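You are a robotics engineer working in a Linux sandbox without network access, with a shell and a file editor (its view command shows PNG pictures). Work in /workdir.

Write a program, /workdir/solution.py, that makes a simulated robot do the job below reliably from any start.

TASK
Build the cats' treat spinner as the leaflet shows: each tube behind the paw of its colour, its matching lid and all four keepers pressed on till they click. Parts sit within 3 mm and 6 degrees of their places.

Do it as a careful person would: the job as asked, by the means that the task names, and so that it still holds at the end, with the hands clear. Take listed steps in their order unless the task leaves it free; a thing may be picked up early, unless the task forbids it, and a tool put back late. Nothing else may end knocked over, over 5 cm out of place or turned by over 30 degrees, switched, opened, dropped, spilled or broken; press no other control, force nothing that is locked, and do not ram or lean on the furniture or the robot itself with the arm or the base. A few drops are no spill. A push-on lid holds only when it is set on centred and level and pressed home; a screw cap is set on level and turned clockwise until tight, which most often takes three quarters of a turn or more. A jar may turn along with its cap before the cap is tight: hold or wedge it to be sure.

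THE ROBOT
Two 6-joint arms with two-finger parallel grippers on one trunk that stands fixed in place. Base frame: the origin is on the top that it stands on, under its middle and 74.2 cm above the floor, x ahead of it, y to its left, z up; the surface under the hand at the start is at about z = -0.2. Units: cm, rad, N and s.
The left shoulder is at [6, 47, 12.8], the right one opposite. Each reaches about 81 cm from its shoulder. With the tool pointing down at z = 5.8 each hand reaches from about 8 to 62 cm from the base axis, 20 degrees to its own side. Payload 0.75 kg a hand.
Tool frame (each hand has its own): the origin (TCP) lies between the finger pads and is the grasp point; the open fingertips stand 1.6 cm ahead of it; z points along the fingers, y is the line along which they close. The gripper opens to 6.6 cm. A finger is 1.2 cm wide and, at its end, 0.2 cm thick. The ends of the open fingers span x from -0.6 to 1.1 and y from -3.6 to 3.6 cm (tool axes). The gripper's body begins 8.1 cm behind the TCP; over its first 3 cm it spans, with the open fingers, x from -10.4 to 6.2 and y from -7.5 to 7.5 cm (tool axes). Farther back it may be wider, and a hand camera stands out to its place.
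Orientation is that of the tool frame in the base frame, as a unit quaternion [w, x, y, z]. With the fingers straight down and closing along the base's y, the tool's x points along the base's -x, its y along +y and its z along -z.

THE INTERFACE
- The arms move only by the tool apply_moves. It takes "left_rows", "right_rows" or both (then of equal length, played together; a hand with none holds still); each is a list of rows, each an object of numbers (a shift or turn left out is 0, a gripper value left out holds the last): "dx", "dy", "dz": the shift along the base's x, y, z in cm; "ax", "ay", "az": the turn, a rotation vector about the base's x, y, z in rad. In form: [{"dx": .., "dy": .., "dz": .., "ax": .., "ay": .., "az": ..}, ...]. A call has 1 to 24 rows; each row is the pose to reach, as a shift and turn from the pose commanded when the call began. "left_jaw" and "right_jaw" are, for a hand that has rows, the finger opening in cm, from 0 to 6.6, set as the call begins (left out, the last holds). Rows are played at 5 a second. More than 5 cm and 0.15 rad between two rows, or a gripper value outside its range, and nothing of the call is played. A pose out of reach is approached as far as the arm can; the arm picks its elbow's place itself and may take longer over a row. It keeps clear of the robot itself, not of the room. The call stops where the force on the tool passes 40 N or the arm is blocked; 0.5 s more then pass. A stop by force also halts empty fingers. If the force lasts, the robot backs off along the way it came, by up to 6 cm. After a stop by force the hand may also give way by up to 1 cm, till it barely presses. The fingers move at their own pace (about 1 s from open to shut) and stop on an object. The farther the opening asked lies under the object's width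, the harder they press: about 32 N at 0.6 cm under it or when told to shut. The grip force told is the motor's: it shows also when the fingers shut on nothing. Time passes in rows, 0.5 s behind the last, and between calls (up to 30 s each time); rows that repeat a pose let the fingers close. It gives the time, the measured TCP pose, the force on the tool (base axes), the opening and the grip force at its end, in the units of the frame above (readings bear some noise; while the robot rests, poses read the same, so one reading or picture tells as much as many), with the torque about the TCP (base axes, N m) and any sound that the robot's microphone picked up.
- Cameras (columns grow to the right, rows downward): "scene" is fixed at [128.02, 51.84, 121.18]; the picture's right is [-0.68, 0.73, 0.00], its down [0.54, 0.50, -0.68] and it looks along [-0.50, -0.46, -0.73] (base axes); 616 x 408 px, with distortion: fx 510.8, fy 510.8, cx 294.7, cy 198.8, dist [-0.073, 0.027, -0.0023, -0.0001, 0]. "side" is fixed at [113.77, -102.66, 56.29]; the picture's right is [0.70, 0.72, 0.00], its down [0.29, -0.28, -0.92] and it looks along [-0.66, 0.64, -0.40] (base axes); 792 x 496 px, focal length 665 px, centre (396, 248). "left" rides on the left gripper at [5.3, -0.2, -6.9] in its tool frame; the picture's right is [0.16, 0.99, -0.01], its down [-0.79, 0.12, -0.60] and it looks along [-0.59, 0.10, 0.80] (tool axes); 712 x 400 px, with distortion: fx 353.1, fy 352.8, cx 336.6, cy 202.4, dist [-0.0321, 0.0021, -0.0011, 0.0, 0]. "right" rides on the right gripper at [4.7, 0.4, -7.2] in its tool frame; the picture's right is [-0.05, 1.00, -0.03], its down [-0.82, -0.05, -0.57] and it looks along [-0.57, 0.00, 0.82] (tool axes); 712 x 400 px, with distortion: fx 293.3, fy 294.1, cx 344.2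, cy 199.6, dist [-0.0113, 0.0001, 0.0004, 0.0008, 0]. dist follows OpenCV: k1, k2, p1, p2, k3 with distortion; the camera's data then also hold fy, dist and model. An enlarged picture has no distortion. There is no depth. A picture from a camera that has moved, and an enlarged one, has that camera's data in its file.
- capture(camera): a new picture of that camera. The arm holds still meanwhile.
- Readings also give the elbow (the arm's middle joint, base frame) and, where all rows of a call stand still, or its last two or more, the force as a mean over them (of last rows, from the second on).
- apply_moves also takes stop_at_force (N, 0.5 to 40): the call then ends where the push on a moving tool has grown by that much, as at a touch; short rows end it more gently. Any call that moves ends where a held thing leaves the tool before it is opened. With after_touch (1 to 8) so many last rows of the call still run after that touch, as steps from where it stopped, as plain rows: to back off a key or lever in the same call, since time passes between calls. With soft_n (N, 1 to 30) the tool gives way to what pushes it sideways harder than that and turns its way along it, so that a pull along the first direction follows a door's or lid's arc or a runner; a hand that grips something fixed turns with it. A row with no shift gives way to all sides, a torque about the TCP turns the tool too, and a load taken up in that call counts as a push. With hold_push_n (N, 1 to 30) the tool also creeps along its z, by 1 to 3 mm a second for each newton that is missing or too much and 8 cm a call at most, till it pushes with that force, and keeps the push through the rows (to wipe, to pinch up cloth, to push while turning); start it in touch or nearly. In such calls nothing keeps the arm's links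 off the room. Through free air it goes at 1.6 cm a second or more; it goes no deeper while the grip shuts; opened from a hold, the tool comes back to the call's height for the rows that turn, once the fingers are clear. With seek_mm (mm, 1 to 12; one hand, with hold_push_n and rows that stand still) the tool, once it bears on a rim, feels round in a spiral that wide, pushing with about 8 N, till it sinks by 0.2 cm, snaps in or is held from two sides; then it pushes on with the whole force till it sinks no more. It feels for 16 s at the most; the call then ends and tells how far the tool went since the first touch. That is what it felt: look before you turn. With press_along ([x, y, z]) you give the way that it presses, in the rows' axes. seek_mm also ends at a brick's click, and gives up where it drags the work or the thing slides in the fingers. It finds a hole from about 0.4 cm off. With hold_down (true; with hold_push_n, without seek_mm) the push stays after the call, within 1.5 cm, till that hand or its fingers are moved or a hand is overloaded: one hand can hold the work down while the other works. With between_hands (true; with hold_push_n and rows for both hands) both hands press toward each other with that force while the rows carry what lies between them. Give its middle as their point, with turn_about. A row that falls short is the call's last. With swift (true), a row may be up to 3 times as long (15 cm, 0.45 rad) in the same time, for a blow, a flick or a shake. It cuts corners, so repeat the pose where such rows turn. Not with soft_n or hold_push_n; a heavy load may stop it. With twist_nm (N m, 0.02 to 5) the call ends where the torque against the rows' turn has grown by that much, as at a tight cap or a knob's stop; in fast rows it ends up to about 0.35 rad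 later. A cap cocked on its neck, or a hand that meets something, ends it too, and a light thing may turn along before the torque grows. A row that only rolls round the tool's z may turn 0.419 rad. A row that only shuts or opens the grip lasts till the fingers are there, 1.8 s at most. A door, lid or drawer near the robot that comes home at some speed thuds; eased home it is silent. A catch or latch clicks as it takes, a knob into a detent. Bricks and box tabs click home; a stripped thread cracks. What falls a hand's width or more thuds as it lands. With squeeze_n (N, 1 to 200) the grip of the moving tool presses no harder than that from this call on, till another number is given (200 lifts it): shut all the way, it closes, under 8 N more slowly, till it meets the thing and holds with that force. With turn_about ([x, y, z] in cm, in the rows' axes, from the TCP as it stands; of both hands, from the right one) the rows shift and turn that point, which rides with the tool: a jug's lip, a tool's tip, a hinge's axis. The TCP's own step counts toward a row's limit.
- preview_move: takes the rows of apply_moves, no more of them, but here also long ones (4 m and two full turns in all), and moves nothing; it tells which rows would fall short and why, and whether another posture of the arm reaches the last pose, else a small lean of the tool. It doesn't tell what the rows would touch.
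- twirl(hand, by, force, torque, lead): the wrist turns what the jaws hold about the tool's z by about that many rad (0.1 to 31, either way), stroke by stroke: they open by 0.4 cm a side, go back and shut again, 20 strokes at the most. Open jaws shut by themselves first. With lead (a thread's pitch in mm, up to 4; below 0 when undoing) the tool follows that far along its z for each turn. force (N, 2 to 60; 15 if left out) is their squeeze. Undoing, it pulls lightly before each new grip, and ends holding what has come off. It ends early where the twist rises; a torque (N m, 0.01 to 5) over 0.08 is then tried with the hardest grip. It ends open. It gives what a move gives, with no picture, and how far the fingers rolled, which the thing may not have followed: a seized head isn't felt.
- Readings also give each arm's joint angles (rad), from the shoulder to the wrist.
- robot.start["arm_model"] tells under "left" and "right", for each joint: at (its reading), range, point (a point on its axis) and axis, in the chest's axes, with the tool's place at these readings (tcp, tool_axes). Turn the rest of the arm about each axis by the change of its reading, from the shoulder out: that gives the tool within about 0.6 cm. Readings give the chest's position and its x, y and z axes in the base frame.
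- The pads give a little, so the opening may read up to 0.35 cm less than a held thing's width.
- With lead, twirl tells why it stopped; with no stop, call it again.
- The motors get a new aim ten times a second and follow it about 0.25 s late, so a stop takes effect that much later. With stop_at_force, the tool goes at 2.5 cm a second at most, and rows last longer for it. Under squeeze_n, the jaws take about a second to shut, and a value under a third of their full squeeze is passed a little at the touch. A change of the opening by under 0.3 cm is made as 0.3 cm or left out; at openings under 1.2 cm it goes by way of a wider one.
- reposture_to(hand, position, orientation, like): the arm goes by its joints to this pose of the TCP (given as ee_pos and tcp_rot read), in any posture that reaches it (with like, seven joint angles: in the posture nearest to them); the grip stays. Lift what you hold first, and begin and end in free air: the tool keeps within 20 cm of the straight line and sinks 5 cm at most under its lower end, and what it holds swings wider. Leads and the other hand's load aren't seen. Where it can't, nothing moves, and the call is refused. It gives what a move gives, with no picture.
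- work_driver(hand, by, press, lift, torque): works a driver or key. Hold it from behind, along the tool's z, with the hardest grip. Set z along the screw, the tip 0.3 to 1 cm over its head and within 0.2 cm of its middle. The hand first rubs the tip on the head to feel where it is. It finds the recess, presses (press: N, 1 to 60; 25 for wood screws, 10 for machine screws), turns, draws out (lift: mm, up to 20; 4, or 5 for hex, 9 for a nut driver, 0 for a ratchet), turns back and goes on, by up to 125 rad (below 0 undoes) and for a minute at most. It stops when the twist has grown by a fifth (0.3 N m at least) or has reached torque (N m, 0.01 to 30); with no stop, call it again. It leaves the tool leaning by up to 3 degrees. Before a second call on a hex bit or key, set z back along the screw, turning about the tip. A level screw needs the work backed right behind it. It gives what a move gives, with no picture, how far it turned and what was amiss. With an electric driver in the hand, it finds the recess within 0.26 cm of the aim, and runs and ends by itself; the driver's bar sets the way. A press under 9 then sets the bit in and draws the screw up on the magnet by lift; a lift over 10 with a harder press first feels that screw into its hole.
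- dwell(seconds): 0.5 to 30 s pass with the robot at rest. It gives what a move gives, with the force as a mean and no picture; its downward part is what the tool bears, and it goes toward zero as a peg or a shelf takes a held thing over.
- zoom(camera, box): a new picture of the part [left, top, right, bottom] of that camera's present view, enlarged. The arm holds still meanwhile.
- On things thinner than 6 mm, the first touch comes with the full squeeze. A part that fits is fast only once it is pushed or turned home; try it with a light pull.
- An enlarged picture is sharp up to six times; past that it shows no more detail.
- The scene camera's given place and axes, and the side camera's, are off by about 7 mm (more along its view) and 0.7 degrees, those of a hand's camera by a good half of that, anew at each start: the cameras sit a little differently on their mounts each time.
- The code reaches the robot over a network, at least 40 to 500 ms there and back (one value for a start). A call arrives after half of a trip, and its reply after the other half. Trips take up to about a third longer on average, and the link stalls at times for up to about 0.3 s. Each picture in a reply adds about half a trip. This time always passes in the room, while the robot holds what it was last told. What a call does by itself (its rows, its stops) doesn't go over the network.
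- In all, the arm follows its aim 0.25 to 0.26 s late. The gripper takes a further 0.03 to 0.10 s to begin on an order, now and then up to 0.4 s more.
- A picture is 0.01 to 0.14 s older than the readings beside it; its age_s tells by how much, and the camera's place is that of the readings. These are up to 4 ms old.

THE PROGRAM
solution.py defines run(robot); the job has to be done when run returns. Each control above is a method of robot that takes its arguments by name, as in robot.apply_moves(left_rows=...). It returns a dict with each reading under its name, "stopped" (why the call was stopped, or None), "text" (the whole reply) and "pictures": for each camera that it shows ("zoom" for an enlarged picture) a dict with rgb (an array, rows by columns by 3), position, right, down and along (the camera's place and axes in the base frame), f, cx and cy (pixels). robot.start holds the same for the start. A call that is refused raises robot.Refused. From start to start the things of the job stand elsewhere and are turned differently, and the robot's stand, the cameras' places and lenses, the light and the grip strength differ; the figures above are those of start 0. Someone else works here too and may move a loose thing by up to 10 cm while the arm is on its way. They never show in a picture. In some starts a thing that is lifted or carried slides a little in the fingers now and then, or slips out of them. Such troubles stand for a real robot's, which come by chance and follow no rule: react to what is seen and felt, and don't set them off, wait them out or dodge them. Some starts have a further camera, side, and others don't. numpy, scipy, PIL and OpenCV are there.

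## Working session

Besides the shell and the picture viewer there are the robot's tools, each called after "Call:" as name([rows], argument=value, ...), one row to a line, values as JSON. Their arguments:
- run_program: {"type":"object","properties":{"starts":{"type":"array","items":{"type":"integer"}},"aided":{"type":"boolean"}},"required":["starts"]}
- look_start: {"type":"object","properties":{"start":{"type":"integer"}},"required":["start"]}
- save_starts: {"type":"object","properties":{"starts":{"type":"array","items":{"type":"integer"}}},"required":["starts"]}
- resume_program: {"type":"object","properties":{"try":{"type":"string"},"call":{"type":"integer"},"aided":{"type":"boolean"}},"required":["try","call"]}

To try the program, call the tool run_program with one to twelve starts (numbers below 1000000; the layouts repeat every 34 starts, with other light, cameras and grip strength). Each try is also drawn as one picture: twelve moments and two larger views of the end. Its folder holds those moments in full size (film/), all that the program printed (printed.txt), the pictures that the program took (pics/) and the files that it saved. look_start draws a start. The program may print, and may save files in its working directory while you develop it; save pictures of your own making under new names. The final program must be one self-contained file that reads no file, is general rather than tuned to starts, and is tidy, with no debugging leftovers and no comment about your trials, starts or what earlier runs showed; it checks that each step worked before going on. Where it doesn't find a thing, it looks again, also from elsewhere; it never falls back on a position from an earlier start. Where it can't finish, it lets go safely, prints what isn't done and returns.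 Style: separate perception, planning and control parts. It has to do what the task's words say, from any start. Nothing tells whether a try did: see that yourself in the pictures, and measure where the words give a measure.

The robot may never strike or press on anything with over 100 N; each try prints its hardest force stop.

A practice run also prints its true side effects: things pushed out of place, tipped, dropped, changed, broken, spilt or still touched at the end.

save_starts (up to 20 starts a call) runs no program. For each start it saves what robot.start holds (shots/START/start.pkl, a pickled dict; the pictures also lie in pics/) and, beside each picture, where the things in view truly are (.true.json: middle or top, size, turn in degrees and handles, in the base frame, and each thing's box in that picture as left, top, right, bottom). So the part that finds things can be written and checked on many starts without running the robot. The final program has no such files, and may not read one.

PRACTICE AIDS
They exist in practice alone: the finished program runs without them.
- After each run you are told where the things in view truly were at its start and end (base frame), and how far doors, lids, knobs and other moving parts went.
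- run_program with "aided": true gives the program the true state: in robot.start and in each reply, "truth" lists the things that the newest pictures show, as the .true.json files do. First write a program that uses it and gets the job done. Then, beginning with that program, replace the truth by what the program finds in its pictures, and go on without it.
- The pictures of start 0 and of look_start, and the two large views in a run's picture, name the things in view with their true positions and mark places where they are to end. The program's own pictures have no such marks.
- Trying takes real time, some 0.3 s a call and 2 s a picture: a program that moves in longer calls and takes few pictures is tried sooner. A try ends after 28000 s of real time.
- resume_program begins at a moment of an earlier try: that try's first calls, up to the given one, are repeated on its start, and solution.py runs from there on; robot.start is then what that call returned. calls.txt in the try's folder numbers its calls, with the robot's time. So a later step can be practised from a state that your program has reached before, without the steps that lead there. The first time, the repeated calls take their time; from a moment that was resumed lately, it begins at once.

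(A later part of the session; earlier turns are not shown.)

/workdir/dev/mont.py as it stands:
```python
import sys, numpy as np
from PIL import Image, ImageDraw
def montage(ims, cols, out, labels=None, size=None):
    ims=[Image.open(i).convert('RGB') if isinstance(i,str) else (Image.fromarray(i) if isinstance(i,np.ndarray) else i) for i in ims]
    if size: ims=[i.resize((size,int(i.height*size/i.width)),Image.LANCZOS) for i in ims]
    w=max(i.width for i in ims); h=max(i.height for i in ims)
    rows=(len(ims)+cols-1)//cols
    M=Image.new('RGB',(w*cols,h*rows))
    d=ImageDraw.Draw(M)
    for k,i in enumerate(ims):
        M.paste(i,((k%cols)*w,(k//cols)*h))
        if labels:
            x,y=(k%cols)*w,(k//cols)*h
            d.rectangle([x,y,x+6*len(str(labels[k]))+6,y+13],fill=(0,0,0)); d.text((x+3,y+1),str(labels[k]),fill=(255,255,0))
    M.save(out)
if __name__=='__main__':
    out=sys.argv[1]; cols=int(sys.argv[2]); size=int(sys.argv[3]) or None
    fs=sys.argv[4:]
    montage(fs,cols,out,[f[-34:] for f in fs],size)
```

Call:
run_program(starts=[0], aided=true)

```text
start 0: the program ran to its end; ended at 6 s after 8 calls; force stops 0; side effects: none; picture: runs/004_start0/film.png
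truly, at the start (base frame, cm): spinner board middle [50.0, -9.1, 1.0], turned 90.0 degrees; slotted upright middle [53.3, -47.0, 6.4], turned -83.0 degrees; slotted upright middle [51.1, -38.6, 6.4], turned -85.0 degrees; slotted upright middle [51.9, -35.0, 6.4], turned -83.0 degrees; slotted upright middle [51.1, -28.9, 6.4], turned -83.0 degrees; treat tube middle [52.8, 24.2, 5.0], turned -78.0 degrees; treat tube middle [48.6, 15.5, 5.0], turned 90.0 degrees; treat tube middle [48.6, 30.9, 5.0], turned 7.0 degrees; black keeper middle [64.2, -45.7, 1.7], turned 97.0 degrees; black keeper middle [63.4, -39.7, 1.7], turned 97.0 degrees; black keeper middle [60.1, -35.1, 1.6], turned -160.0 degrees; black keeper middle [62.0, -27.6, 1.7], turned -71.0 degrees; tube lid middle [60.8, 24.6, 0.9], turned 50.0 degrees; tube lid middle [60.6, 17.3, 0.9], turned -59.0 degrees; tube lid middle [58.7, 36.3, 0.9], turned -157.0 degrees; green shorts middle [33.7, -70.2, 3.4], its own corners (two of the hem, then the upper outer ends) [[29.9, -75.2, 0.3], [40.8, -72.8, 0.3], [42.6, -75.0, 2.7], [29.8, -79.5, 0.7]], the middle of its top edge [42.3, -70.7, 4.7], 20% lying open
truly, at the end (base frame, cm): spinner board middle [50.0, -9.1, 1.0], turned 90.0 degrees; slotted upright middle [53.3, -47.0, 6.4], turned -83.0 degrees; slotted upright middle [51.1, -38.6, 6.4], turned -85.0 degrees; slotted upright middle [51.9, -35.0, 6.4], turned -83.0 degrees; slotted upright middle [51.1, -28.9, 6.4], turned -83.0 degrees; treat tube middle [52.8, 24.2, 5.0], turned -78.0 degrees; treat tube middle [48.6, 15.5, 5.0], turned 90.0 degrees; treat tube middle [48.6, 30.9, 5.0], turned 7.0 degrees; black keeper middle [64.2, -45.7, 1.7], turned 97.0 degrees; black keeper middle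 [63.4, -39.7, 1.7], turned 97.0 degrees; black keeper middle [60.1, -35.1, 1.6], turned -160.0 degrees; black keeper middle [62.0, -27.6, 1.7], turned -71.0 degrees; tube lid middle [60.8, 24.6, 0.9], turned 50.0 degrees; tube lid middle [60.6, 17.3, 0.9], turned -59.0 degrees; tube lid middle [58.7, 36.3, 0.9], turned -157.0 degrees; treat spinner leaflet middle [24.1, -15.0, 12.8], turned 79.0 degrees
/workdir/runs/004_start0 2 ['.link', 'solution.py', 'printed.txt', 'pics'] True
1.4926176071166992 t: 3.1
left_ee_pos: [34.05, 9.09, 21.25]
left_tcp_rot: [-0.007, 0.003, 1.0, 0.01]
left_force: [3.2, -3.2, 2.1]
left_wrist_torque: [0.01, 0.07, 0.0]
left_grip_width: 6.59
left_grasp_force: 0.1
left_joint angles: [0.934, 0.428, 0.0, 1.025, 0.0, 1.714, 0.927]
left_elbow: [16.6, 32.7, 37.6]
right_ee_pos: [38.2, -56.01, 30.54]
right_tcp_rot: [-0.013, 0.001, 1.0, 0.006]
right_force: [-4.9, 1.7, -4.5]
right_wrist_torque: [-0.03, -0.06, 0.06]
right_grip_width: 6.59
right_grasp_force: 0.1
right_joint angles: [-0.276, -0.033, 0.0, 1.351, 0.005, 1.854, -0.272]
right_elbow: [10.81, -48.41, 43.0]
right joints allow a turn about the tool's z of: [3.316, -2.793]
chest position: [-0.01, 0.0, 12.81]
chest axes: [[1.0, 0.0, 0.0], [0.0, 1.0, 0.0], [0.0, 0.0, 1.0]] ['stopped', 'text', 't', 'left_ee_pos', 'left_tcp_rot', 'left_force', 'left_wrist_torque', 'left_grip_width', 'left_grasp_force', 'left_joint angles', 'left_elbow', 'right_ee_pos', 'right_tcp_rot', 'right_force', 'right_wrist_torque', 'right_grip_width', 'right_grasp_force', 'right_joint angles', 'right_elbow', "right joints allow a turn about the tool's z of", 'chest position', 'chest axes', 'truth', 'pictures'] []
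1.5339329242706299 t: 6.0
left_ee_pos: [34.05, 9.09, 21.25]
left_tcp_rot: [-0.007, 0.003, 1.0, 0.01]
left_force: [3.2, -2.4, 2.3]
left_wrist_torque: [0.02, 0.08, -0.05]
left_grip_width: 6.59
left_grasp_force: 0.1
left_joint angles: [0.934, 0.428, 0.0, 1.025, 0.0, 1.714, 0.927]
left_elbow: [16.6, 32.7, 37.6]
right_ee_pos: [38.3, -55.9, 30.6]
right_tcp_rot: [-0.01, -0.69, 0.724, 0.009]
right_force: [-4.0, 0.9, -3.6]
right_wrist_torque: [0.02, -0.06, -0.07]
right_grip_width: 2.02
right_grasp_force: 0.1
right_joint angles: [-0.265, -0.031, 0.0, 1.346, -0.009, 1.852, -1.791]
right_elbow: [10.8, -48.31, 43.01]
right joints allow a turn about the tool's z of: [4.712, -1.222]
chest position: [-0.01, 0.0, 12.81]
chest axes: [[1.0, 0.0, 0.0], [0.0, 1.0, 0.0], [0.0, 0.0, 1.0]]
0.8611688613891602 taken ['stopped', 'text', 'taken', 'truth', 'pictures']
0.15025639533996582 right hand would fall short: row 1 (row 1: joint 5 at its end (1 is at the shoulder); short by 16.3 cm and 0.0 rad; no clear posture reaches the last pose from here) ['stopped', 'text', 'right hand would fall short', 'truth', 'pictures']
cpu 0.1309185028076172
```

```bash
cd /workdir; ls runs/004_start0/pics; python3 dev/mont.py view/m1.png 2 0 runs/004_start0/pics/00[1-9]*.png
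```

```text
000_left.json
000_left.png
000_right.json
000_right.png
000_scene.json
000_scene.png
000_side.json
000_side.png
001_zoom.json
001_zoom.png
002_zoom.json
002_zoom.png
003_zoom.json
003_zoom.png
007_right.json
007_right.png
008_side.json
008_side.png
```

View /workdir/view/m1.png

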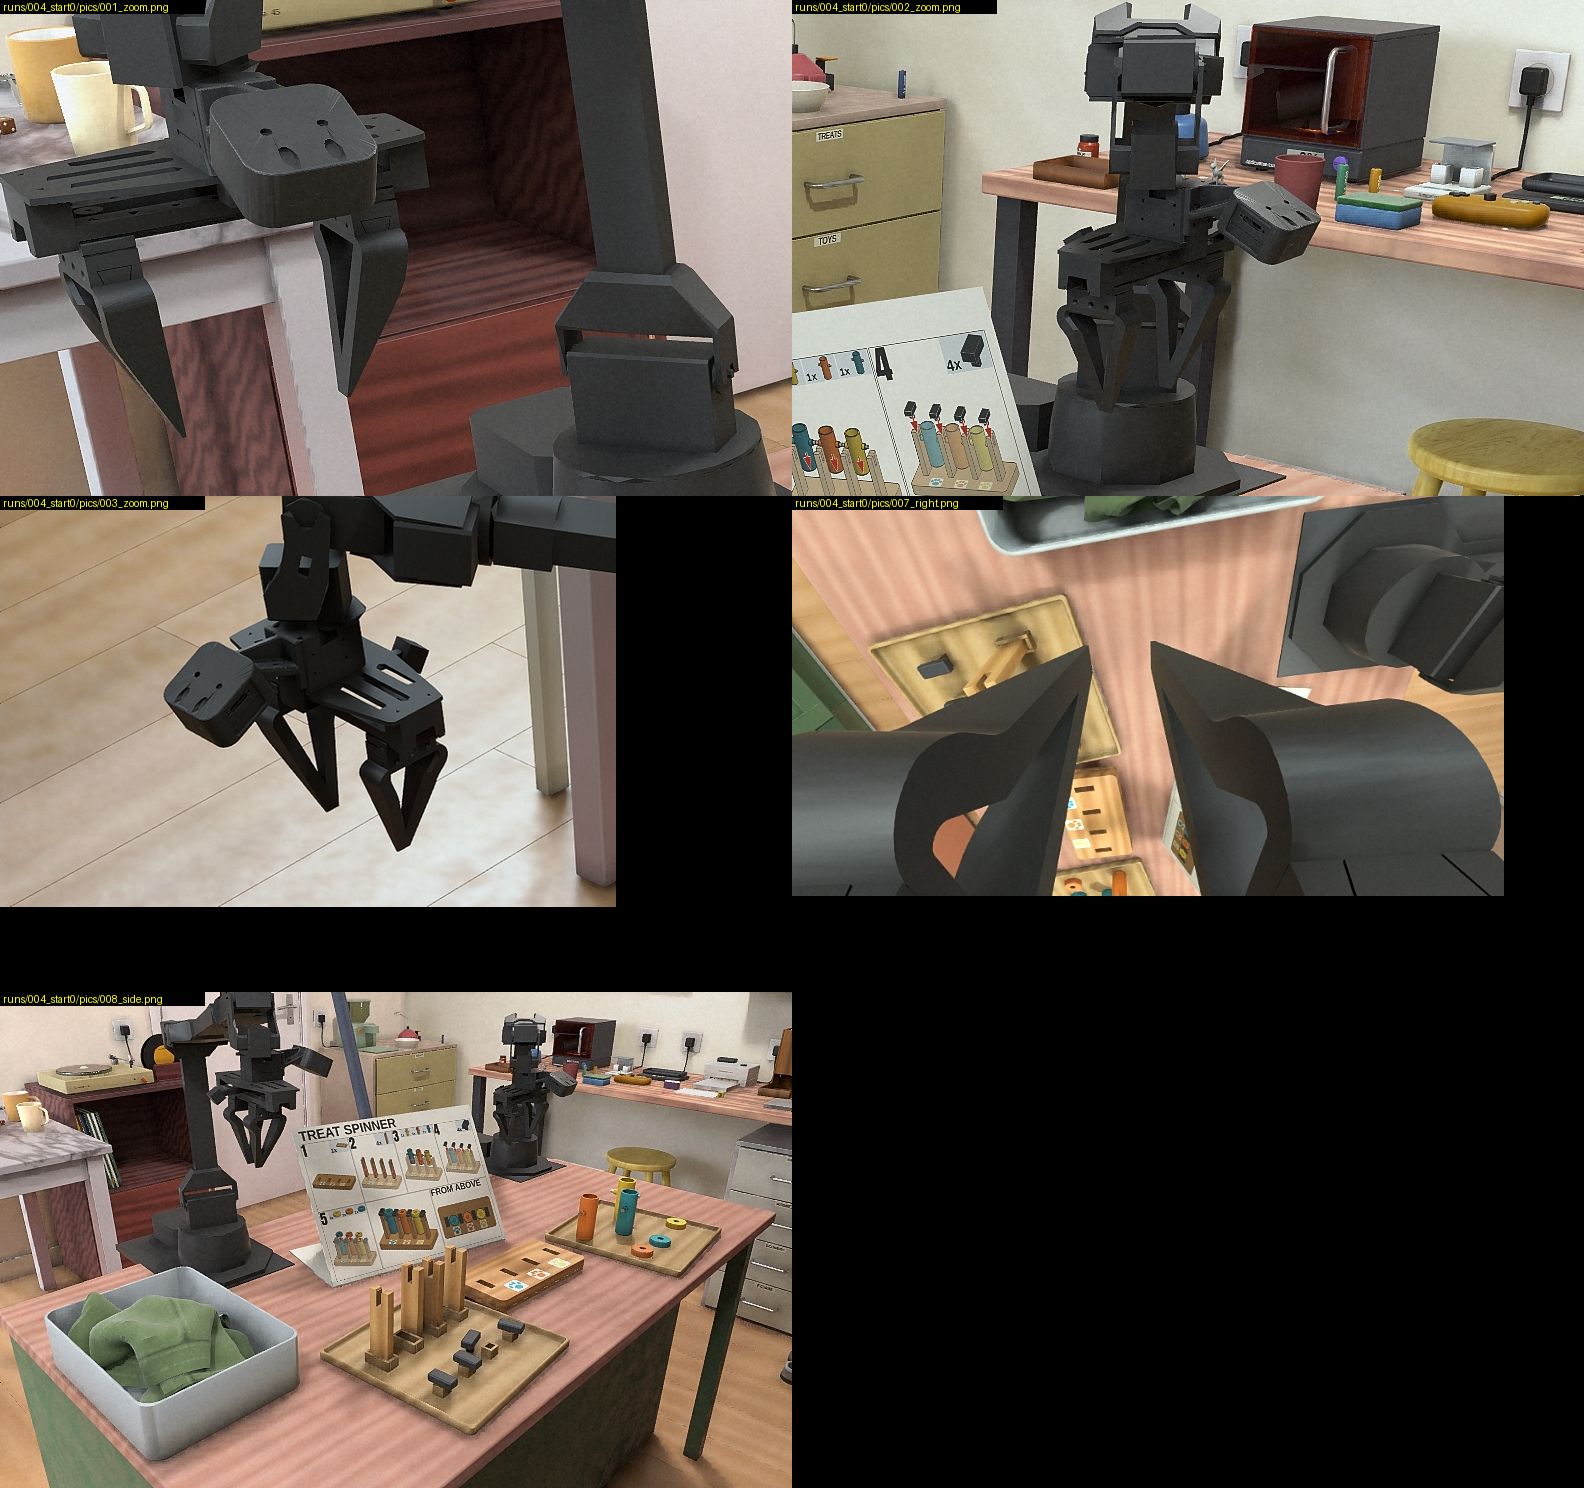

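```bash
cd /workdir; python3 - <<'E'
import pickle,numpy as np
from scipy.spatial.transform import Rotation as Ro
np.set_printoptions(precision=3,suppress=True,linewidth=200)
for s in [0,1,5]:
  d=pickle.load(open(f'shots/{s}/start.pkl','rb'))
  print(d['chest position'])
  for h in['left','right']:
    m=d['arm_model'][h]
    P=np.array(m['point']);A=np.array(m['axis']);q=np.array(m['at']);t=np.array(m['tcp']);R=np.array(m['tool_axes']).T
    for i in range(7):
        if i==2: continue
        Q=Ro.from_rotvec(-q[i]*A[i]/np.linalg.norm(A[i])).as_matrix()
        p=P[i].copy()
        P[i+1:]=(P[i+1:]-p)@Q.T+p; A[i+1:]=A[i+1:]@Q.T; t=Q@(t-p)+p; R=Q@R
    print(s,h,P[3:].ravel(),t); 
    if s==0: print(A.ravel(),R.ravel())
E
```

```text
[-0.01, 0.0, 12.81]
0 left [11.954 46.996 30.001 11.956 47.    49.998 11.957 47.006 59.999 11.955 47.002 70.472] [11.953 47.007 79.966]
[ 0.  0. -1.  0.  1.  0.  0.  0.  0.  0.  1. -0. -0. -0. -1.  0.  1. -0. -0.  0. -1.] [ 1.     0.001 -0.001 -0.001  1.    -0.     0.001 -0.     1.   ]
0 right [ 11.951 -46.999  30.006  11.959 -46.999  50.016  11.956 -47.     60.007  11.953 -47.003  70.481] [ 11.941 -47.     79.984]
[ 0.  0.  1.  0.  1.  0.  0.  0.  0.  0.  1.  0.  0.  0.  1.  0.  1. -0.  0. -0.  1.] [ 1.    -0.001 -0.001  0.001  1.    -0.     0.001  0.     1.   ]
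[-0.0, 0.0, 12.8]
1 left [11.95  46.998 30.001 11.946 47.003 50.008 11.949 47.002 60.008 11.948 46.999 70.482] [11.946 46.999 79.976]
1 right [ 11.958 -47.004  30.     11.955 -47.002  49.999  11.954 -47.002  59.999  11.96  -47.001  70.473] [ 11.945 -47.009  79.976]
[-0.0, 0.01, 12.82]
5 left [11.951 46.996 30.004 11.954 46.999 50.004 11.957 47.001 60.011 11.966 46.999 70.484] [11.958 46.996 79.987]
5 right [ 11.959 -47.     30.005  11.961 -47.003  50.005  11.962 -46.997  60.003  11.964 -47.001  70.476] [ 11.955 -46.995  79.978]
```

```bash
cd /workdir; cat > dev/kin0.py <<'E'
import numpy as np
from scipy.spatial.transform import Rotation as Ro
np.set_printoptions(precision=2,suppress=True,linewidth=200)
def Rz(a): c,s=np.cos(a),np.sin(a); return np.array([[c,-s,0],[s,c,0],[0,0,1.]])
def Ry(a): c,s=np.cos(a),np.sin(a); return np.array([[c,0,s],[0,1,0],[-s,0,c]])
def Rx(a): c,s=np.cos(a),np.sin(a); return np.array([[1,0,0],[0,c,-s],[0,s,c]])
def pose(R=None,p=(0,0,0)):
    T=np.eye(4); T[:3,3]=p
    if R is not None: T[:3,:3]=R
    return T
def inv(T): return pose(T[:3,:3].T,-T[:3,:3].T@T[:3,3])
def rv(R): return Ro.from_matrix(R).as_rotvec()
def ex(v): return Ro.from_rotvec(v).as_matrix()
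SH={'left':np.array([6,47,12.81]),'right':np.array([6,-47,12.81])}
SG={'left':np.array([-1,1,1,-1,1,-1]),'right':np.ones(6)}
LO=np.array([-3.05,-1.815,0.035,-3.05,-1.83,-3.05]);HI=np.array([3.05,1.2217,3.106,3.05,2.199,3.05])
def fk(h,q,jac=False):
    p=SH[h].copy();R=np.eye(3);ax=[];pt=[]
    for i,(f,k,l) in enumerate([(Rz,2,(0,0,0)),(Ry,1,(5.955,0,30)),(Ry,1,(0,0,30)),(Rz,2,(0,0,0)),(Ry,1,(0,0,0)),(Rz,2,(0,0,19.977))]):
        ax.append(R[:,k].copy());pt.append(p.copy());R=R@f(q[i]);p=p+R@np.array(l)
    if jac: return pose(R,p),np.array([np.r_[np.cross(a,p-o),a] for a,o in zip(ax,pt)]).T
    return pose(R,p)
def ik(h,T,flip=False):
    w=T[:3,3]-19.977*T[:3,2]-SH[h];q0=np.arctan2(w[1],w[0]);r=np.hypot(w[0],w[1]);d=np.linalg.norm(w)
    a=np.hypot(5.955,30);off=np.arctan2(5.955,30);c=(d*d-a*a-900)/(60*a)
    if c>1: return None
    e=np.arccos(c);q1=np.arctan2(r,w[2])-np.arctan2(30*np.sin(e),a+30*np.cos(e))-off;q2=e+off
    M=(Rz(q0)@Ry(q1+q2)).T@T[:3,:3];s=-1 if flip else 1
    return np.array([q0,q1,q2,np.arctan2(s*M[1,2],s*M[0,2]),s*np.arccos(np.clip(M[2,2],-1,1)),np.arctan2(s*M[2,1],-s*M[2,0])])
def tool(p,az,tilt): return pose(Rz(np.radians(az))@Ry(np.pi-np.radians(tilt)),p)
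class Arm:
    def __init__(s,robot,h):
        s.r=robot;s.h=h;s.read(robot.start);s.cmd=s.T.copy()
    def read(s,r):
        s.last=r;h=s.h;q=r[h+'_tcp_rot'];s.T=pose(Ro.from_quat(list(q[1:])+[q[0]]).as_matrix(),r[h+'_ee_pos'])
        s.q=np.delete(r[h+'_joint angles'],2)*SG[h];s.F=np.array(r[h+'_force']);s.M=np.array(r[h+'_wrist_torque']);s.w=r[h+'_grip_width']
    def rows(s,Ts,**kw):
        rows=[dict(zip(['dx','dy','dz','ax','ay','az'],map(float,np.r_[T[:3,3]-s.cmd[:3,3],rv(T[:3,:3]@s.cmd[:3,:3].T)]))) for T in Ts]
        if 'jaw' in kw: kw[s.h+'_jaw']=kw.pop('jaw')
        r=s.r.apply_moves(**{s.h+'_rows':rows},**kw);s.read(r);s.cmd=Ts[-1].copy()
        if r['stopped']: s.cmd=s.T.copy()
        return r
    def line(s,T,step=3,**kw):
        d=T[:3,3]-s.cmd[:3,3];w=rv(T[:3,:3]@s.cmd[:3,:3].T);n=int(max(1,np.ceil(np.linalg.norm(d)/step),np.ceil(np.linalg.norm(w)/.13)))
        Ts=[pose(ex(w*k/n)@s.cmd[:3,:3],s.cmd[:3,3]+d*k/n) for k in range(1,n+1)]
        for i in range(0,n,24):
            r=s.rows(Ts[i:i+24],**kw)
            if r['stopped']: break
        return r
    def err(s,T): return np.r_[T[:3,3]-s.T[:3,3],rv(T[:3,:3]@s.T[:3,:3].T)]
    def by(s,d,**kw):
        d=np.r_[d,np.zeros(6-len(d))]
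        return s.line(pose(ex(d[3:])@s.cmd[:3,:3],s.cmd[:3,3]+d[:3]),**kw)
    def grip(s,w,**kw): return s.rows([s.cmd],jaw=w,**kw)
def extra(r):
    return ' | '.join(l for l in r['text'].split('\n') if not l.startswith(('t:','left_','right_','chest','right joints','left joints')))
E
cat > solution.py <<'E'
import sys; sys.path.insert(0,'/workdir/dev')
from kin0 import *
import pickle
def run(robot):
    A=Arm(robot,'right');L=Arm(robot,'left')
    log=[]
    L.line(tool([35,35,25],0,20))
    A.line(tool([40,-45,30],20,30))
    T=tool([50,-12,18],20,50)
    A.line(T)
    f=open('log.txt','w')
    def rec(n):
        qc=ik('right',A.cmd); qm=ik('right',A.T)
        _,J=fk('right',A.q,True); tau=J[:3].T@A.F/100+J[3:].T@A.M
        print(n,'pos',A.T[:3,3],'lag',A.err(A.cmd)[:3],'dq mrad',((qc-A.q)*1000).round(0),'q',((A.q-q0)*1000).round(0),'tau',tau,'fkerr',fk('right',A.q)[:3,3]-A.T[:3,3],file=f)
    q0=ik('right',T)
    rec('go')
    A.read(robot.dwell(seconds=2)); rec('dwell')
    A.read(robot.dwell(seconds=10)); rec('dwell')
    for j in range(6):
        for d in [60,55,50,40,30,20,0]:
            q=q0.copy();q[j]+=d/1000
            A.line(fk('right',q)); rec(f'j{j} {d}')
E
```

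```text
(no output)
```

Call:
run_program(starts=[0])

```text
start 0: the program ran to its end; ended at 57 s after 47 calls; force stops 0; side effects: none; picture: runs/005_start0/film.png
truly, at the start (base frame, cm): spinner board middle [50.0, -9.1, 1.0], turned 90.0 degrees; slotted upright middle [53.3, -47.0, 6.4], turned -83.0 degrees; slotted upright middle [51.1, -38.6, 6.4], turned -85.0 degrees; slotted upright middle [51.9, -35.0, 6.4], turned -83.0 degrees; slotted upright middle [51.1, -28.9, 6.4], turned -83.0 degrees; treat tube middle [52.8, 24.2, 5.0], turned -78.0 degrees; treat tube middle [48.6, 15.5, 5.0], turned 90.0 degrees; treat tube middle [48.6, 30.9, 5.0], turned 7.0 degrees; black keeper middle [64.2, -45.7, 1.7], turned 97.0 degrees; black keeper middle [63.4, -39.7, 1.7], turned 97.0 degrees; black keeper middle [60.1, -35.1, 1.6], turned -160.0 degrees; black keeper middle [62.0, -27.6, 1.7], turned -71.0 degrees; tube lid middle [60.8, 24.6, 0.9], turned 50.0 degrees; tube lid middle [60.6, 17.3, 0.9], turned -59.0 degrees; tube lid middle [58.7, 36.3, 0.9], turned -157.0 degrees; green shorts middle [33.7, -70.2, 3.4], its own corners (two of the hem, then the upper outer ends) [[29.9, -75.2, 0.3], [40.8, -72.8, 0.3], [42.6, -75.0, 2.7], [29.8, -79.5, 0.7]], the middle of its top edge [42.3, -70.7, 4.7], 20% lying open
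truly, at the end (base frame, cm): spinner board middle [50.0, -9.1, 1.0], turned 90.0 degrees; slotted upright middle [53.3, -47.0, 6.4], turned -83.0 degrees; slotted upright middle [51.1, -38.6, 6.4], turned -85.0 degrees; slotted upright middle [51.9, -35.0, 6.4], turned -83.0 degrees; slotted upright middle [51.1, -28.9, 6.4], turned -83.0 degrees; treat tube middle [52.8, 24.2, 5.0], turned -78.0 degrees; treat tube middle [48.6, 15.5, 5.0], turned 90.0 degrees; treat tube middle [48.6, 30.9, 5.0], turned 7.0 degrees; black keeper middle [64.2, -45.7, 1.7], turned 97.0 degrees; black keeper middle [63.4, -39.7, 1.7], turned 97.0 degrees; black keeper middle [60.1, -35.1, 1.6], turned -160.0 degrees; black keeper middle [62.0, -27.6, 1.7], turned -71.0 degrees; tube lid middle [60.8, 24.6, 0.9], turned 50.0 degrees; tube lid middle [60.6, 17.3, 0.9], turned -59.0 degrees; tube lid middle [58.7, 36.3, 0.9], turned -157.0 degrees; treat spinner leaflet middle [24.1, -15.0, 12.8], turned 79.0 degrees
```

```bash
cd /workdir; cat $(ls -d runs/*|tail -1)/log.txt | tr -s ' ' | sed 's/\. / /g; s/\.]/]/g'
```

```text
go pos [ 49.76 -12.62 17.32] lag [0.24 0.62 0.68] dq mrad [ -3 1 -16 15 -24 -8] q [ 3 -1 16 -15 24 8] tau [-0.5 0.32 1.63 0.15 0.94 -0.02] fkerr [-0.06 0.02 -0.01]
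dwell pos [ 49.82 -12.57 17.34] lag [0.18 0.57 0.66] dq mrad [ -3 -1 -13 17 -22 -10] q [ 3 1 13 -17 22 10] tau [-0.49 -0.59 1.37 0.1 1.01 -0.02] fkerr [-0.05 0.06 0.01]
dwell pos [ 49.82 -12.57 17.35] lag [0.18 0.57 0.65] dq mrad [ -3 -1 -13 17 -22 -10] q [ 3 1 13 -17 22 10] tau [-1.25 -0.69 1.16 -0.05 1.06 -0.03] fkerr [-0.05 0.06 0 ]
j0 60 pos [47.66 -9.91 17.45] lag [0.16 0.49 0.55] dq mrad [ -5 -3 -9 25 -27 -18] q [ 65 3 9 -25 27 18] tau [-0.24 0.1 1.7 0.18 0.82 -0.05] fkerr [ 0.01 -0 -0.03]
j0 55 pos [47.67 -9.9 17.46] lag [0.34 0.27 0.54] dq mrad [-10 -3 -7 25 -29 -18] q [ 65 3 7 -25 29 18] tau [ 0.27 -0.11 1.5 0.2 0.76 -0.04] fkerr [ 0.03 -0.01 0.02]
j0 50 pos [47.74 -9.94 17.42] lag [0.46 0.1 0.58] dq mrad [-14 -3 -7 20 -25 -15] q [ 64 3 7 -20 25 15] tau [-0.66 0.35 1.65 0.15 0.86 0.01] fkerr [-0.04 0.07 0.07]
j0 40 pos [ 48.18 -10.24 17.57] lag [ 0.39 -0.03 0.43] dq mrad [-13 -3 -7 32 -20 -22] q [ 53 3 7 -32 20 22] tau [-0.03 -0.61 -0.21 -0.06 0.09 -0.04] fkerr [ 0.02 -0.04 0.04]
j0 30 pos [ 48.58 -10.64 17.59] lag [ 0.35 -0.06 0.41] dq mrad [-13 -4 -7 31 -18 -23] q [ 43 4 7 -31 18 23] tau [ 0.17 -0.6 0.1 -0.06 0.16 -0.08] fkerr [-0.01 -0.02 -0.03]
j0 20 pos [ 48.94 -11.05 17.64] lag [ 0.35 -0.08 0.36] dq mrad [-14 -4 -7 38 -18 -32] q [ 34 4 7 -38 18 32] tau [ 0.18 -1.46 -0.76 -0.1 -0.12 -0.02] fkerr [ 0 -0.02 -0.03]
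j0 0 pos [ 49.58 -12.05 17.53] lag [0.42 0.05 0.47] dq mrad [-15 -4 -7 31 -27 -29] q [ 15 4 7 -31 27 29] tau [-0.59 0.5 1.57 0.13 0.81 -0.01] fkerr [-0.03 0.02 -0.04]
j1 60 pos [ 49.71 -11.8 14.56] lag [ 0.44 -0.05 0.08] dq mrad [-15 3 -7 27 -22 -27] q [ 15 57 7 -27 22 27] tau [ 0.24 -1.22 -0.35 -0.02 0.11 0 ] fkerr [-0.06 0 -0 ]
j1 55 pos [ 49.69 -11.79 14.53] lag [ 0.45 -0.07 0.39] dq mrad [-15 -3 -7 25 -20 -27] q [ 15 58 7 -25 20 27] tau [-0.01 0.39 1.33 0.18 0.56 -0.01] fkerr [-0.05 0.04 -0.03]
j1 50 pos [ 49.6 -11.88 14.41] lag [0.53 0.01 0.79] dq mrad [-15 -8 -7 17 -27 -18] q [ 15 58 7 -17 27 18] tau [-0.03 0.72 1.47 0.22 0.55 0.01] fkerr [-0.04 0.03 -0.01]
j1 40 pos [ 49.69 -11.9 14.49] lag [0.42 0.02 1.27] dq mrad [-15 -18 -7 29 -27 -20] q [ 15 58 7 -29 27 20] tau [ 0.65 1.05 0.94 0.23 0.12 -0 ] fkerr [-0.03 0 -0.01]
j1 30 pos [ 49.67 -11.91 14.47] lag [0.42 0 1.85] dq mrad [-15 -28 -6 24 -29 -20] q [ 15 58 6 -24 29 20] tau [ 0.39 1.62 1.16 0.18 0.14 -0.05] fkerr [-0.04 0.01 -0 ]
j1 20 pos [ 49.66 -11.88 15.08] lag [ 0.41 -0.05 1.8 ] dq mrad [-15 -28 -4 20 -27 -20] q [ 15 48 4 -20 27 20] tau [ 0.58 1.56 0.7 0.27 -0.04 0.07] fkerr [-0.03 0.06 0.01]
j1 0 pos [ 49.66 -11.86 16.21] lag [ 0.34 -0.14 1.79] dq mrad [-13 -29 -6 24 -22 -20] q [ 13 29 6 -24 22 20] tau [ 0.37 1.8 0.81 0.2 -0.1 0.02] fkerr [ 0.01 -0.05 -0.07]
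j2 60 pos [ 48.81 -12.85 14.38] lag [ 0.2 -0.15 1.12] dq mrad [-13 -23 4 29 -24 -27] q [ 13 23 56 -29 24 27] tau [ 0.84 0.97 -1.43 -0.13 -1.07 -0.05] fkerr [ 0.02 -0.01 0.06]
j2 55 pos [ 48.71 -12.86 14.31] lag [ 0.38 -0.05 1.4 ] dq mrad [-13 -22 -3 20 -25 -22] q [ 13 22 58 -20 25 22] tau [ 0.65 1.24 0.44 0.21 -0.25 0.04] fkerr [ 0.01 -0.02 0.04]
j2 50 pos [ 48.72 -12.84 14.34] lag [0.46 0.01 1.57] dq mrad [-13 -23 -6 13 -25 -15] q [ 13 23 56 -13 25 15] tau [0.42 1.85 1.81 0.36 0.4 0.02] fkerr [-0.01 0.02 -0.01]
j2 40 pos [ 48.97 -12.72 14.78] lag [0.38 0.07 1.54] dq mrad [-13 -22 -8 24 -25 -17] q [ 13 22 48 -24 25 17] tau [-0.25 1.44 1.56 0.2 0.46 -0.01] fkerr [-0.04 0.01 0 ]
j2 30 pos [ 49.11 -12.49 15.19] lag [0.41 0 1.55] dq mrad [-13 -23 -5 15 -24 -13] q [ 13 23 35 -15 24 13] tau [0.15 1.06 1.17 0.21 0.38 0.02] fkerr [-0.02 0.06 0.01]
j2 20 pos [ 49.35 -12.36 15.69] lag [0.33 0.04 1.47] dq mrad [-13 -22 -5 24 -27 -18] q [ 13 22 25 -24 27 18] tau [ 0.12 0.96 1.56 0.2 0.5 -0.06] fkerr [-0.03 0.02 0.01]
j2 0 pos [ 49.65 -12.05 16.38] lag [0.35 0.05 1.62] dq mrad [-13 -23 -7 25 -25 -18] q [ 13 23 7 -25 25 18] tau [-0.31 1.15 0.75 0.09 0.24 0.01] fkerr [-0.01 0.05 0.03]
j3 60 pos [ 49.25 -11.76 16.09] lag [0.33 0.02 1.55] dq mrad [-13 -23 -7 29 -24 -20] q [13 23 7 31 24 20] tau [ 0.1 1.58 1.79 0.25 0.59 -0.02] fkerr [-0.03 0 -0.03]
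j3 55 pos [ 49.22 -11.76 16.05] lag [ 0.39 -0.01 1.62] dq mrad [-11 -23 -7 17 -24 -20] q [11 23 7 38 24 20] tau [0.71 1.69 1.79 0.46 0.44 0.1 ] fkerr [ 0.02 -0.05 -0.03]
j3 50 pos [ 49.27 -11.79 16.13] lag [0.38 0 1.57] dq mrad [-11 -23 -6 16 -27 -20] q [11 23 6 34 27 20] tau [0.52 1.83 1.51 0.43 0.22 0.12] fkerr [ 0.01 -0.07 -0.07]
j3 40 pos [ 49.4 -11.97 16.24] lag [0.32 0.14 1.52] dq mrad [-11 -22 -4 22 -34 -20] q [11 22 4 18 34 20] tau [-0.02 1.89 1.65 0.23 0.39 -0.03] fkerr [ 0.01 -0.06 -0.01]
j3 30 pos [ 49.55 -11.99 16.37] lag [0.24 0.12 1.45] dq mrad [-11 -22 -4 29 -30 -27] q [11 22 4 1 30 27] tau [0.22 1.25 1 0.2 0.18 0.01] fkerr [-0 -0.03 0.01]
j3 20 pos [ 49.58 -11.91 16.45] lag [ 0.28 -0.01 1.43] dq mrad [-11 -23 -4 23 -25 -25] q [11 23 4 -3 25 25] tau [0.08 1.26 0.52 0.19 0.03 0.11] fkerr [ 0.01 -0.04 -0.06]
j3 0 pos [ 49.71 -11.9 16.59] lag [ 0.29 -0.1 1.41] dq mrad [-11 -23 -4 20 -22 -25] q [ 11 23 4 -20 22 25] tau [ 0.64 0.71 -0.01 0.14 -0.25 0.05] fkerr [ 0.01 -0.06 -0.06]
j4 60 pos [ 49.6 -13.07 16.1 ] lag [0.26 0.01 1.36] dq mrad [-11 -22 -4 24 -25 -25] q [ 11 22 4 -24 85 25] tau [-0.01 1.46 0.97 0.18 0.11 0 ] fkerr [-0 -0.05 0 ]
j4 55 pos [ 49.58 -12.94 16.11] lag [ 0.29 -0.03 1.39] dq mrad [-11 -22 -4 20 -23 -18] q [ 11 22 4 -20 78 18] tau [ 0.37 0.83 0.49 0.13 0.06 -0.01] fkerr [ 0.01 -0.04 0.02]
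j4 50 pos [ 49.59 -12.95 16.14] lag [0.29 0.07 1.41] dq mrad [-11 -22 -2 20 -29 -18] q [ 11 22 2 -20 79 18] tau [ 0.11 1.75 1.91 0.29 0.5 -0.02] fkerr [ 0.03 -0.01 0.06]
j4 40 pos [ 49.64 -12.73 16.27] lag [0.27 0.02 1.37] dq mrad [-11 -22 -2 22 -29 -18] q [ 11 22 2 -22 69 18] tau [-0.57 0.95 0.83 0.05 0.33 -0.01] fkerr [ 0.02 -0.06 0.02]
j4 30 pos [ 49.71 -12.5 16.37] lag [ 0.22 -0.03 1.35] dq mrad [-11 -22 -2 25 -25 -18] q [ 11 22 2 -25 55 18] tau [ 0.31 1.06 0.48 0.1 -0.03 -0.03] fkerr [ 0.01 -0.05 0.05]
j4 20 pos [ 49.72 -12.38 16.45] lag [0.24 0.03 1.37] dq mrad [-11 -22 -2 25 -28 -22] q [ 11 22 2 -25 48 22] tau [ 0.15 0.82 0.28 0.04 0 -0.04] fkerr [ 0.02 -0.04 0.03]
j4 0 pos [ 49.72 -12.13 16.56] lag [0.28 0.13 1.44] dq mrad [-11 -22 0 18 -34 -22] q [ 11 22 -0 -18 34 22] tau [-0.19 0.73 0.87 0.19 0.37 0.07] fkerr [0.03 0.02 0.07]
j5 60 pos [ 49.78 -12 16.65] lag [0.22 0 1.35] dq mrad [-11 -22 0 25 -27 -18] q [ 11 22 -0 -25 27 78] tau [ 0.58 1.06 0.51 0.02 -0.17 -0.15] fkerr [ 0.03 -0.01 0.09]
j5 55 pos [ 49.82 -12 16.69] lag [0.18 0 1.31] dq mrad [-11 -22 0 31 -25 -24] q [ 11 22 -0 -31 25 79] tau [ 0.16 0.75 0.21 0.03 -0.05 -0.04] fkerr [0.04 0 0.1 ]
j5 50 pos [ 49.8 -12.01 16.67] lag [0.2 0.01 1.33] dq mrad [-11 -22 0 29 -27 -29] q [ 11 22 -0 -29 27 79] tau [0.12 1.23 0.79 0.18 0.05 0.04] fkerr [ 0.04 -0.01 0.09]
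j5 40 pos [ 49.77 -12.03 16.64] lag [0.23 0.03 1.36] dq mrad [-11 -22 0 25 -29 -29] q [ 11 22 -0 -25 29 69] tau [-0.31 1.1 0.74 0.1 0.18 0.03] fkerr [ 0.04 -0.01 0.08]
j5 30 pos [ 49.77 -12.03 16.64] lag [0.23 0.03 1.36] dq mrad [-11 -22 0 25 -29 -30] q [ 11 22 -0 -25 29 60] tau [ 0.43 0.92 0.4 0.25 -0.09 0.11] fkerr [ 0.04 -0.01 0.08]
j5 20 pos [ 49.76 -12.02 16.62] lag [0.24 0.02 1.38] dq mrad [-11 -22 0 24 -29 -28] q [ 11 22 -0 -24 29 48] tau [ 0.26 1.35 0.74 0.19 -0.03 0.03] fkerr [ 0.04 -0.02 0.09]
j5 0 pos [ 49.78 -11.99 16.65] lag [ 0.22 -0.01 1.35] dq mrad [-11 -22 0 25 -27 -29] q [ 11 22 -0 -25 27 29] tau [0.1 1.29 0.62 0.14 0.01 0.02] fkerr [ 0.03 -0.02 0.09]
```

```bash
cd /workdir; cat >> dev/kin0.py <<'E'
def reach(A,T,n=4,tol=0.12):
    A.by(A.err(T))
    for i in range(n):
        e=A.err(T)
        if np.linalg.norm(e[:3])<tol and np.linalg.norm(e[3:])<0.015: break
        A.by(e)
def proj(p,X):
    d=np.asarray(X)-p['position'];z=d@p['along'];x=d@p['right']/z;y=d@p['down']/z
    if 'dist' in p:
        k1,k2,p1,p2,k3=p['dist'];r=x*x+y*y;g=1+k1*r+k2*r*r
        x,y=x*g+2*p1*x*y+p2*(r+2*x*x),y*g+p1*(r+2*y*y)+2*p2*x*y
    return np.array([p['cx']+p['f']*x,p['cy']+p.get('fy',p['f'])*y]),z
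def zoomat(robot,cam,X,mag=6):
    p=robot.start['pictures'][cam];u,z=proj(p,X);h,w=p['rgb'].shape[:2];a,b=w/mag/2,h/mag/2
    u=np.clip(u,[a,b],[w-a,h-b])
    return robot.zoom(camera=cam,box=[float(v) for v in(u[0]-a,u[1]-b,u[0]+a,u[1]+b)])
def near(r,name,X):
    c=[t for t in r['truth'] if t['name']==name]
    return min(c,key=lambda t:np.linalg.norm(np.array(t['centre'])-X))
def sh(t): return f"{t['centre']} yaw {t['yaw']} tilt {t['tilt']}"
E
cat > solution.py <<'E'
import sys; sys.path.insert(0,'/workdir/dev')
from kin0 import *
def run(robot):
    sys.stdout=open('log.txt','w',1)
    A=Arm(robot,'right');L=Arm(robot,'left')
    L.line(tool([35,35,25],0,20))
    A.line(tool([40,-47,25],7,40),jaw=3.5)
    reach(A,tool([53.3,-47,17],7,45)); reach(A,tool([53.3,-47,9],7,45))
    robot.capture(camera='right'); zoomat(robot,'side',A.T[:3,3],4)
    r=A.grip(0); print('grip',A.w,extra(r))
    reach(A,tool([53.3,-47,20],7,45))
    robot.capture(camera='right'); r=zoomat(robot,'side',A.T[:3,3]-[0,0,6],6); print(sh(near(r,'slotted upright',A.T[:3,3])),A.T[:3,3])
    reach(A,tool([53.3,-47,12],7,45)); r=A.by([0,0,-3.5],stop_at_force=8); print(extra(r),r['stopped'])
    A.grip(4); A.by([0,0,10]); 
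    # keeper
    reach(A,tool([64.2,-45.7,19],7,20)); reach(A,tool([64.2,-45.7,9],7,12)); robot.capture(camera='right'); reach(A,tool([64.2,-45.7,3.3],7,12))
    robot.capture(camera='right'); zoomat(robot,'side',A.T[:3,3]+[0,0,5],3)
    r=A.grip(0); print('grip',A.w,extra(r))
    A.by([0,0,6]); reach(A,tool([66,-47,20],0,40)); reach(A,tool([70,-60,35],30,90))
    robot.capture(camera='right'); r=zoomat(robot,'side',A.T[:3,3],10)
    reach(A,tool([70,-60,35],-40,80));r=zoomat(robot,'side',A.T[:3,3],10)
    # lid
    reach(L,tool([58.7,36.3,20],-10,30));reach(L,tool([58.7,36.3,8],-40,30));robot.capture(camera='left');reach(L,tool([58.7,36.3,2.2],-40,30))
    robot.capture(camera='left'); zoomat(robot,'scene',L.T[:3,3],6)
    r=L.grip(0); print('grip',L.w,extra(r))
    L.by([0,0,18]); robot.capture(camera='left')
    reach(L,tool([55,20,35],-40,90));reach(L,tool([55,0,40],-55,100));r=zoomat(robot,'side',L.T[:3,3],12)
    reach(L,tool([55,0,45],-55,135));r=zoomat(robot,'side',L.T[:3,3],12)
    reach(L,tool([50,30,35],-40,60))
    # board push
    reach(A,tool([66,-30,20],30,50));reach(A,tool([66,-30,5],30,30)); A.grip(4);A.by([0,0,8]);A.grip(0)
    reach(A,tool([59,-19,8],60,35));reach(A,tool([59,-19,2.2],60,35))
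    for i in range(8):
        r=A.by([-0.8,0,0]); c=robot.capture(camera='right'); print(A.T[:3,3],A.F,sh(near(c,'spinner board',0)),extra(r))
    A.by([2,0,15])
E
```

```text
(no output)
```

Call:
run_program(starts=[0], aided=true)

```text
start 0: the program ran to its end; ended at 142 s after 147 calls; force stops 1, the hardest at 40 N; side effects: paws yellow lid is still touched; picture: runs/006_start0/film.png
truly, at the start (base frame, cm): spinner board middle [50.0, -9.1, 1.0], turned 90.0 degrees; slotted upright middle [53.3, -47.0, 6.4], turned -83.0 degrees; slotted upright middle [51.1, -38.6, 6.4], turned -85.0 degrees; slotted upright middle [51.9, -35.0, 6.4], turned -83.0 degrees; slotted upright middle [51.1, -28.9, 6.4], turned -83.0 degrees; treat tube middle [52.8, 24.2, 5.0], turned -78.0 degrees; treat tube middle [48.6, 15.5, 5.0], turned 90.0 degrees; treat tube middle [48.6, 30.9, 5.0], turned 7.0 degrees; black keeper middle [64.2, -45.7, 1.7], turned 97.0 degrees; black keeper middle [63.4, -39.7, 1.7], turned 97.0 degrees; black keeper middle [60.1, -35.1, 1.6], turned -160.0 degrees; black keeper middle [62.0, -27.6, 1.7], turned -71.0 degrees; tube lid middle [60.8, 24.6, 0.9], turned 50.0 degrees; tube lid middle [60.6, 17.3, 0.9], turned -59.0 degrees; tube lid middle [58.7, 36.3, 0.9], turned -157.0 degrees; green shorts middle [33.7, -70.2, 3.4], its own corners (two of the hem, then the upper outer ends) [[29.9, -75.2, 0.3], [40.8, -72.8, 0.3], [42.6, -75.0, 2.7], [29.8, -79.5, 0.7]], the middle of its top edge [42.3, -70.7, 4.7], 20% lying open
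truly, at the end (base frame, cm): spinner board middle [47.6, -7.4, 1.0], turned 80.0 degrees; slotted upright middle [50.1, -48.2, 0.4], turned -159.0 degrees; slotted upright middle [49.6, -39.7, 0.4], turned -138.0 degrees; slotted upright middle [64.4, -20.4, 6.4], turned -31.0 degrees; slotted upright middle [58.6, -16.8, 6.4], turned -32.0 degrees; treat tube middle [52.7, 24.2, 5.0], turned -78.0 degrees; treat tube middle [48.5, 15.5, 5.0], turned 90.0 degrees; treat tube middle [48.5, 30.9, 5.0], turned 7.0 degrees; black keeper middle [62.7, -15.2, 1.5], turned 174.0 degrees; black keeper middle [75.2, -14.2, 1.7], turned 148.0 degrees; black keeper middle [69.1, -17.3, 1.2], turned -128.0 degrees; black keeper middle [65.0, -7.8, 1.7], turned -31.0 degrees; tube lid middle [60.8, 24.6, 0.9], turned 50.0 degrees; tube lid middle [60.6, 17.3, 0.9], turned -59.0 degrees; tube lid middle [50.2, 29.0, 32.8], turned -154.0 degrees; treat spinner tray middle [69.8, -17.5, 0.9], turned 148.0 degrees
```

```bash
cd /workdir; R=$(ls -d runs/*|tail -1); cat $R/log.txt; python3 dev/mont.py view/m1.png 3 640 $(ls $R/pics/*.png | grep -v /000_ | head -15)
```

```text
grip 1.22 
[53.4, -46.8, 17.9] yaw -83.0 tilt 1 [ 53.28 -46.96  20.29]
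stopped in row 2 (right hand): the force on the tool changed by as much as was asked; the commanded pose now lies on the row's line, as far along as the tool got stopped in row 2 (right hand): the force on the tool changed by as much as was asked; the commanded pose now lies on the row's line, as far along as the tool got
grip 2.05 
grip 4.16 
[ 58.47 -19.4    2.27] [8.8 3.1 4.7] [48.9, -7.7, 1.0] yaw 88.0 tilt 0 stops so far: 1, the hardest at 40 N
[ 57.82 -19.6    2.24] [8.5 2.6 3.9] [48.9, -7.7, 1.0] yaw 88.0 tilt 0 stops so far: 1, the hardest at 40 N
[ 57.07 -19.87   2.25] [8.1 2.9 5.8] [48.8, -7.7, 1.0] yaw 88.0 tilt 0 stops so far: 1, the hardest at 40 N
[ 56.55 -20.02   2.27] [11.6  3.   2.9] [48.8, -7.7, 1.0] yaw 88.0 tilt 0 stops so far: 1, the hardest at 40 N
[ 55.93 -20.2    2.46] [11.2  2.9  4.2] [48.6, -7.7, 1.0] yaw 86.0 tilt 0 stops so far: 1, the hardest at 40 N
[ 55.3  -20.33   2.56] [11.3  1.5  5.5] [48.4, -7.7, 1.0] yaw 85.0 tilt 0 stops so far: 1, the hardest at 40 N
[ 54.67 -20.47   2.69] [12.6  1.6  4.6] [48.2, -7.6, 1.0] yaw 84.0 tilt 0 stops so far: 1, the hardest at 40 N
[ 54.05 -20.55   2.82] [11.9  1.8  5.7] [48.0, -7.6, 1.0] yaw 82.0 tilt 0 stops so far: 1, the hardest at 40 N
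```

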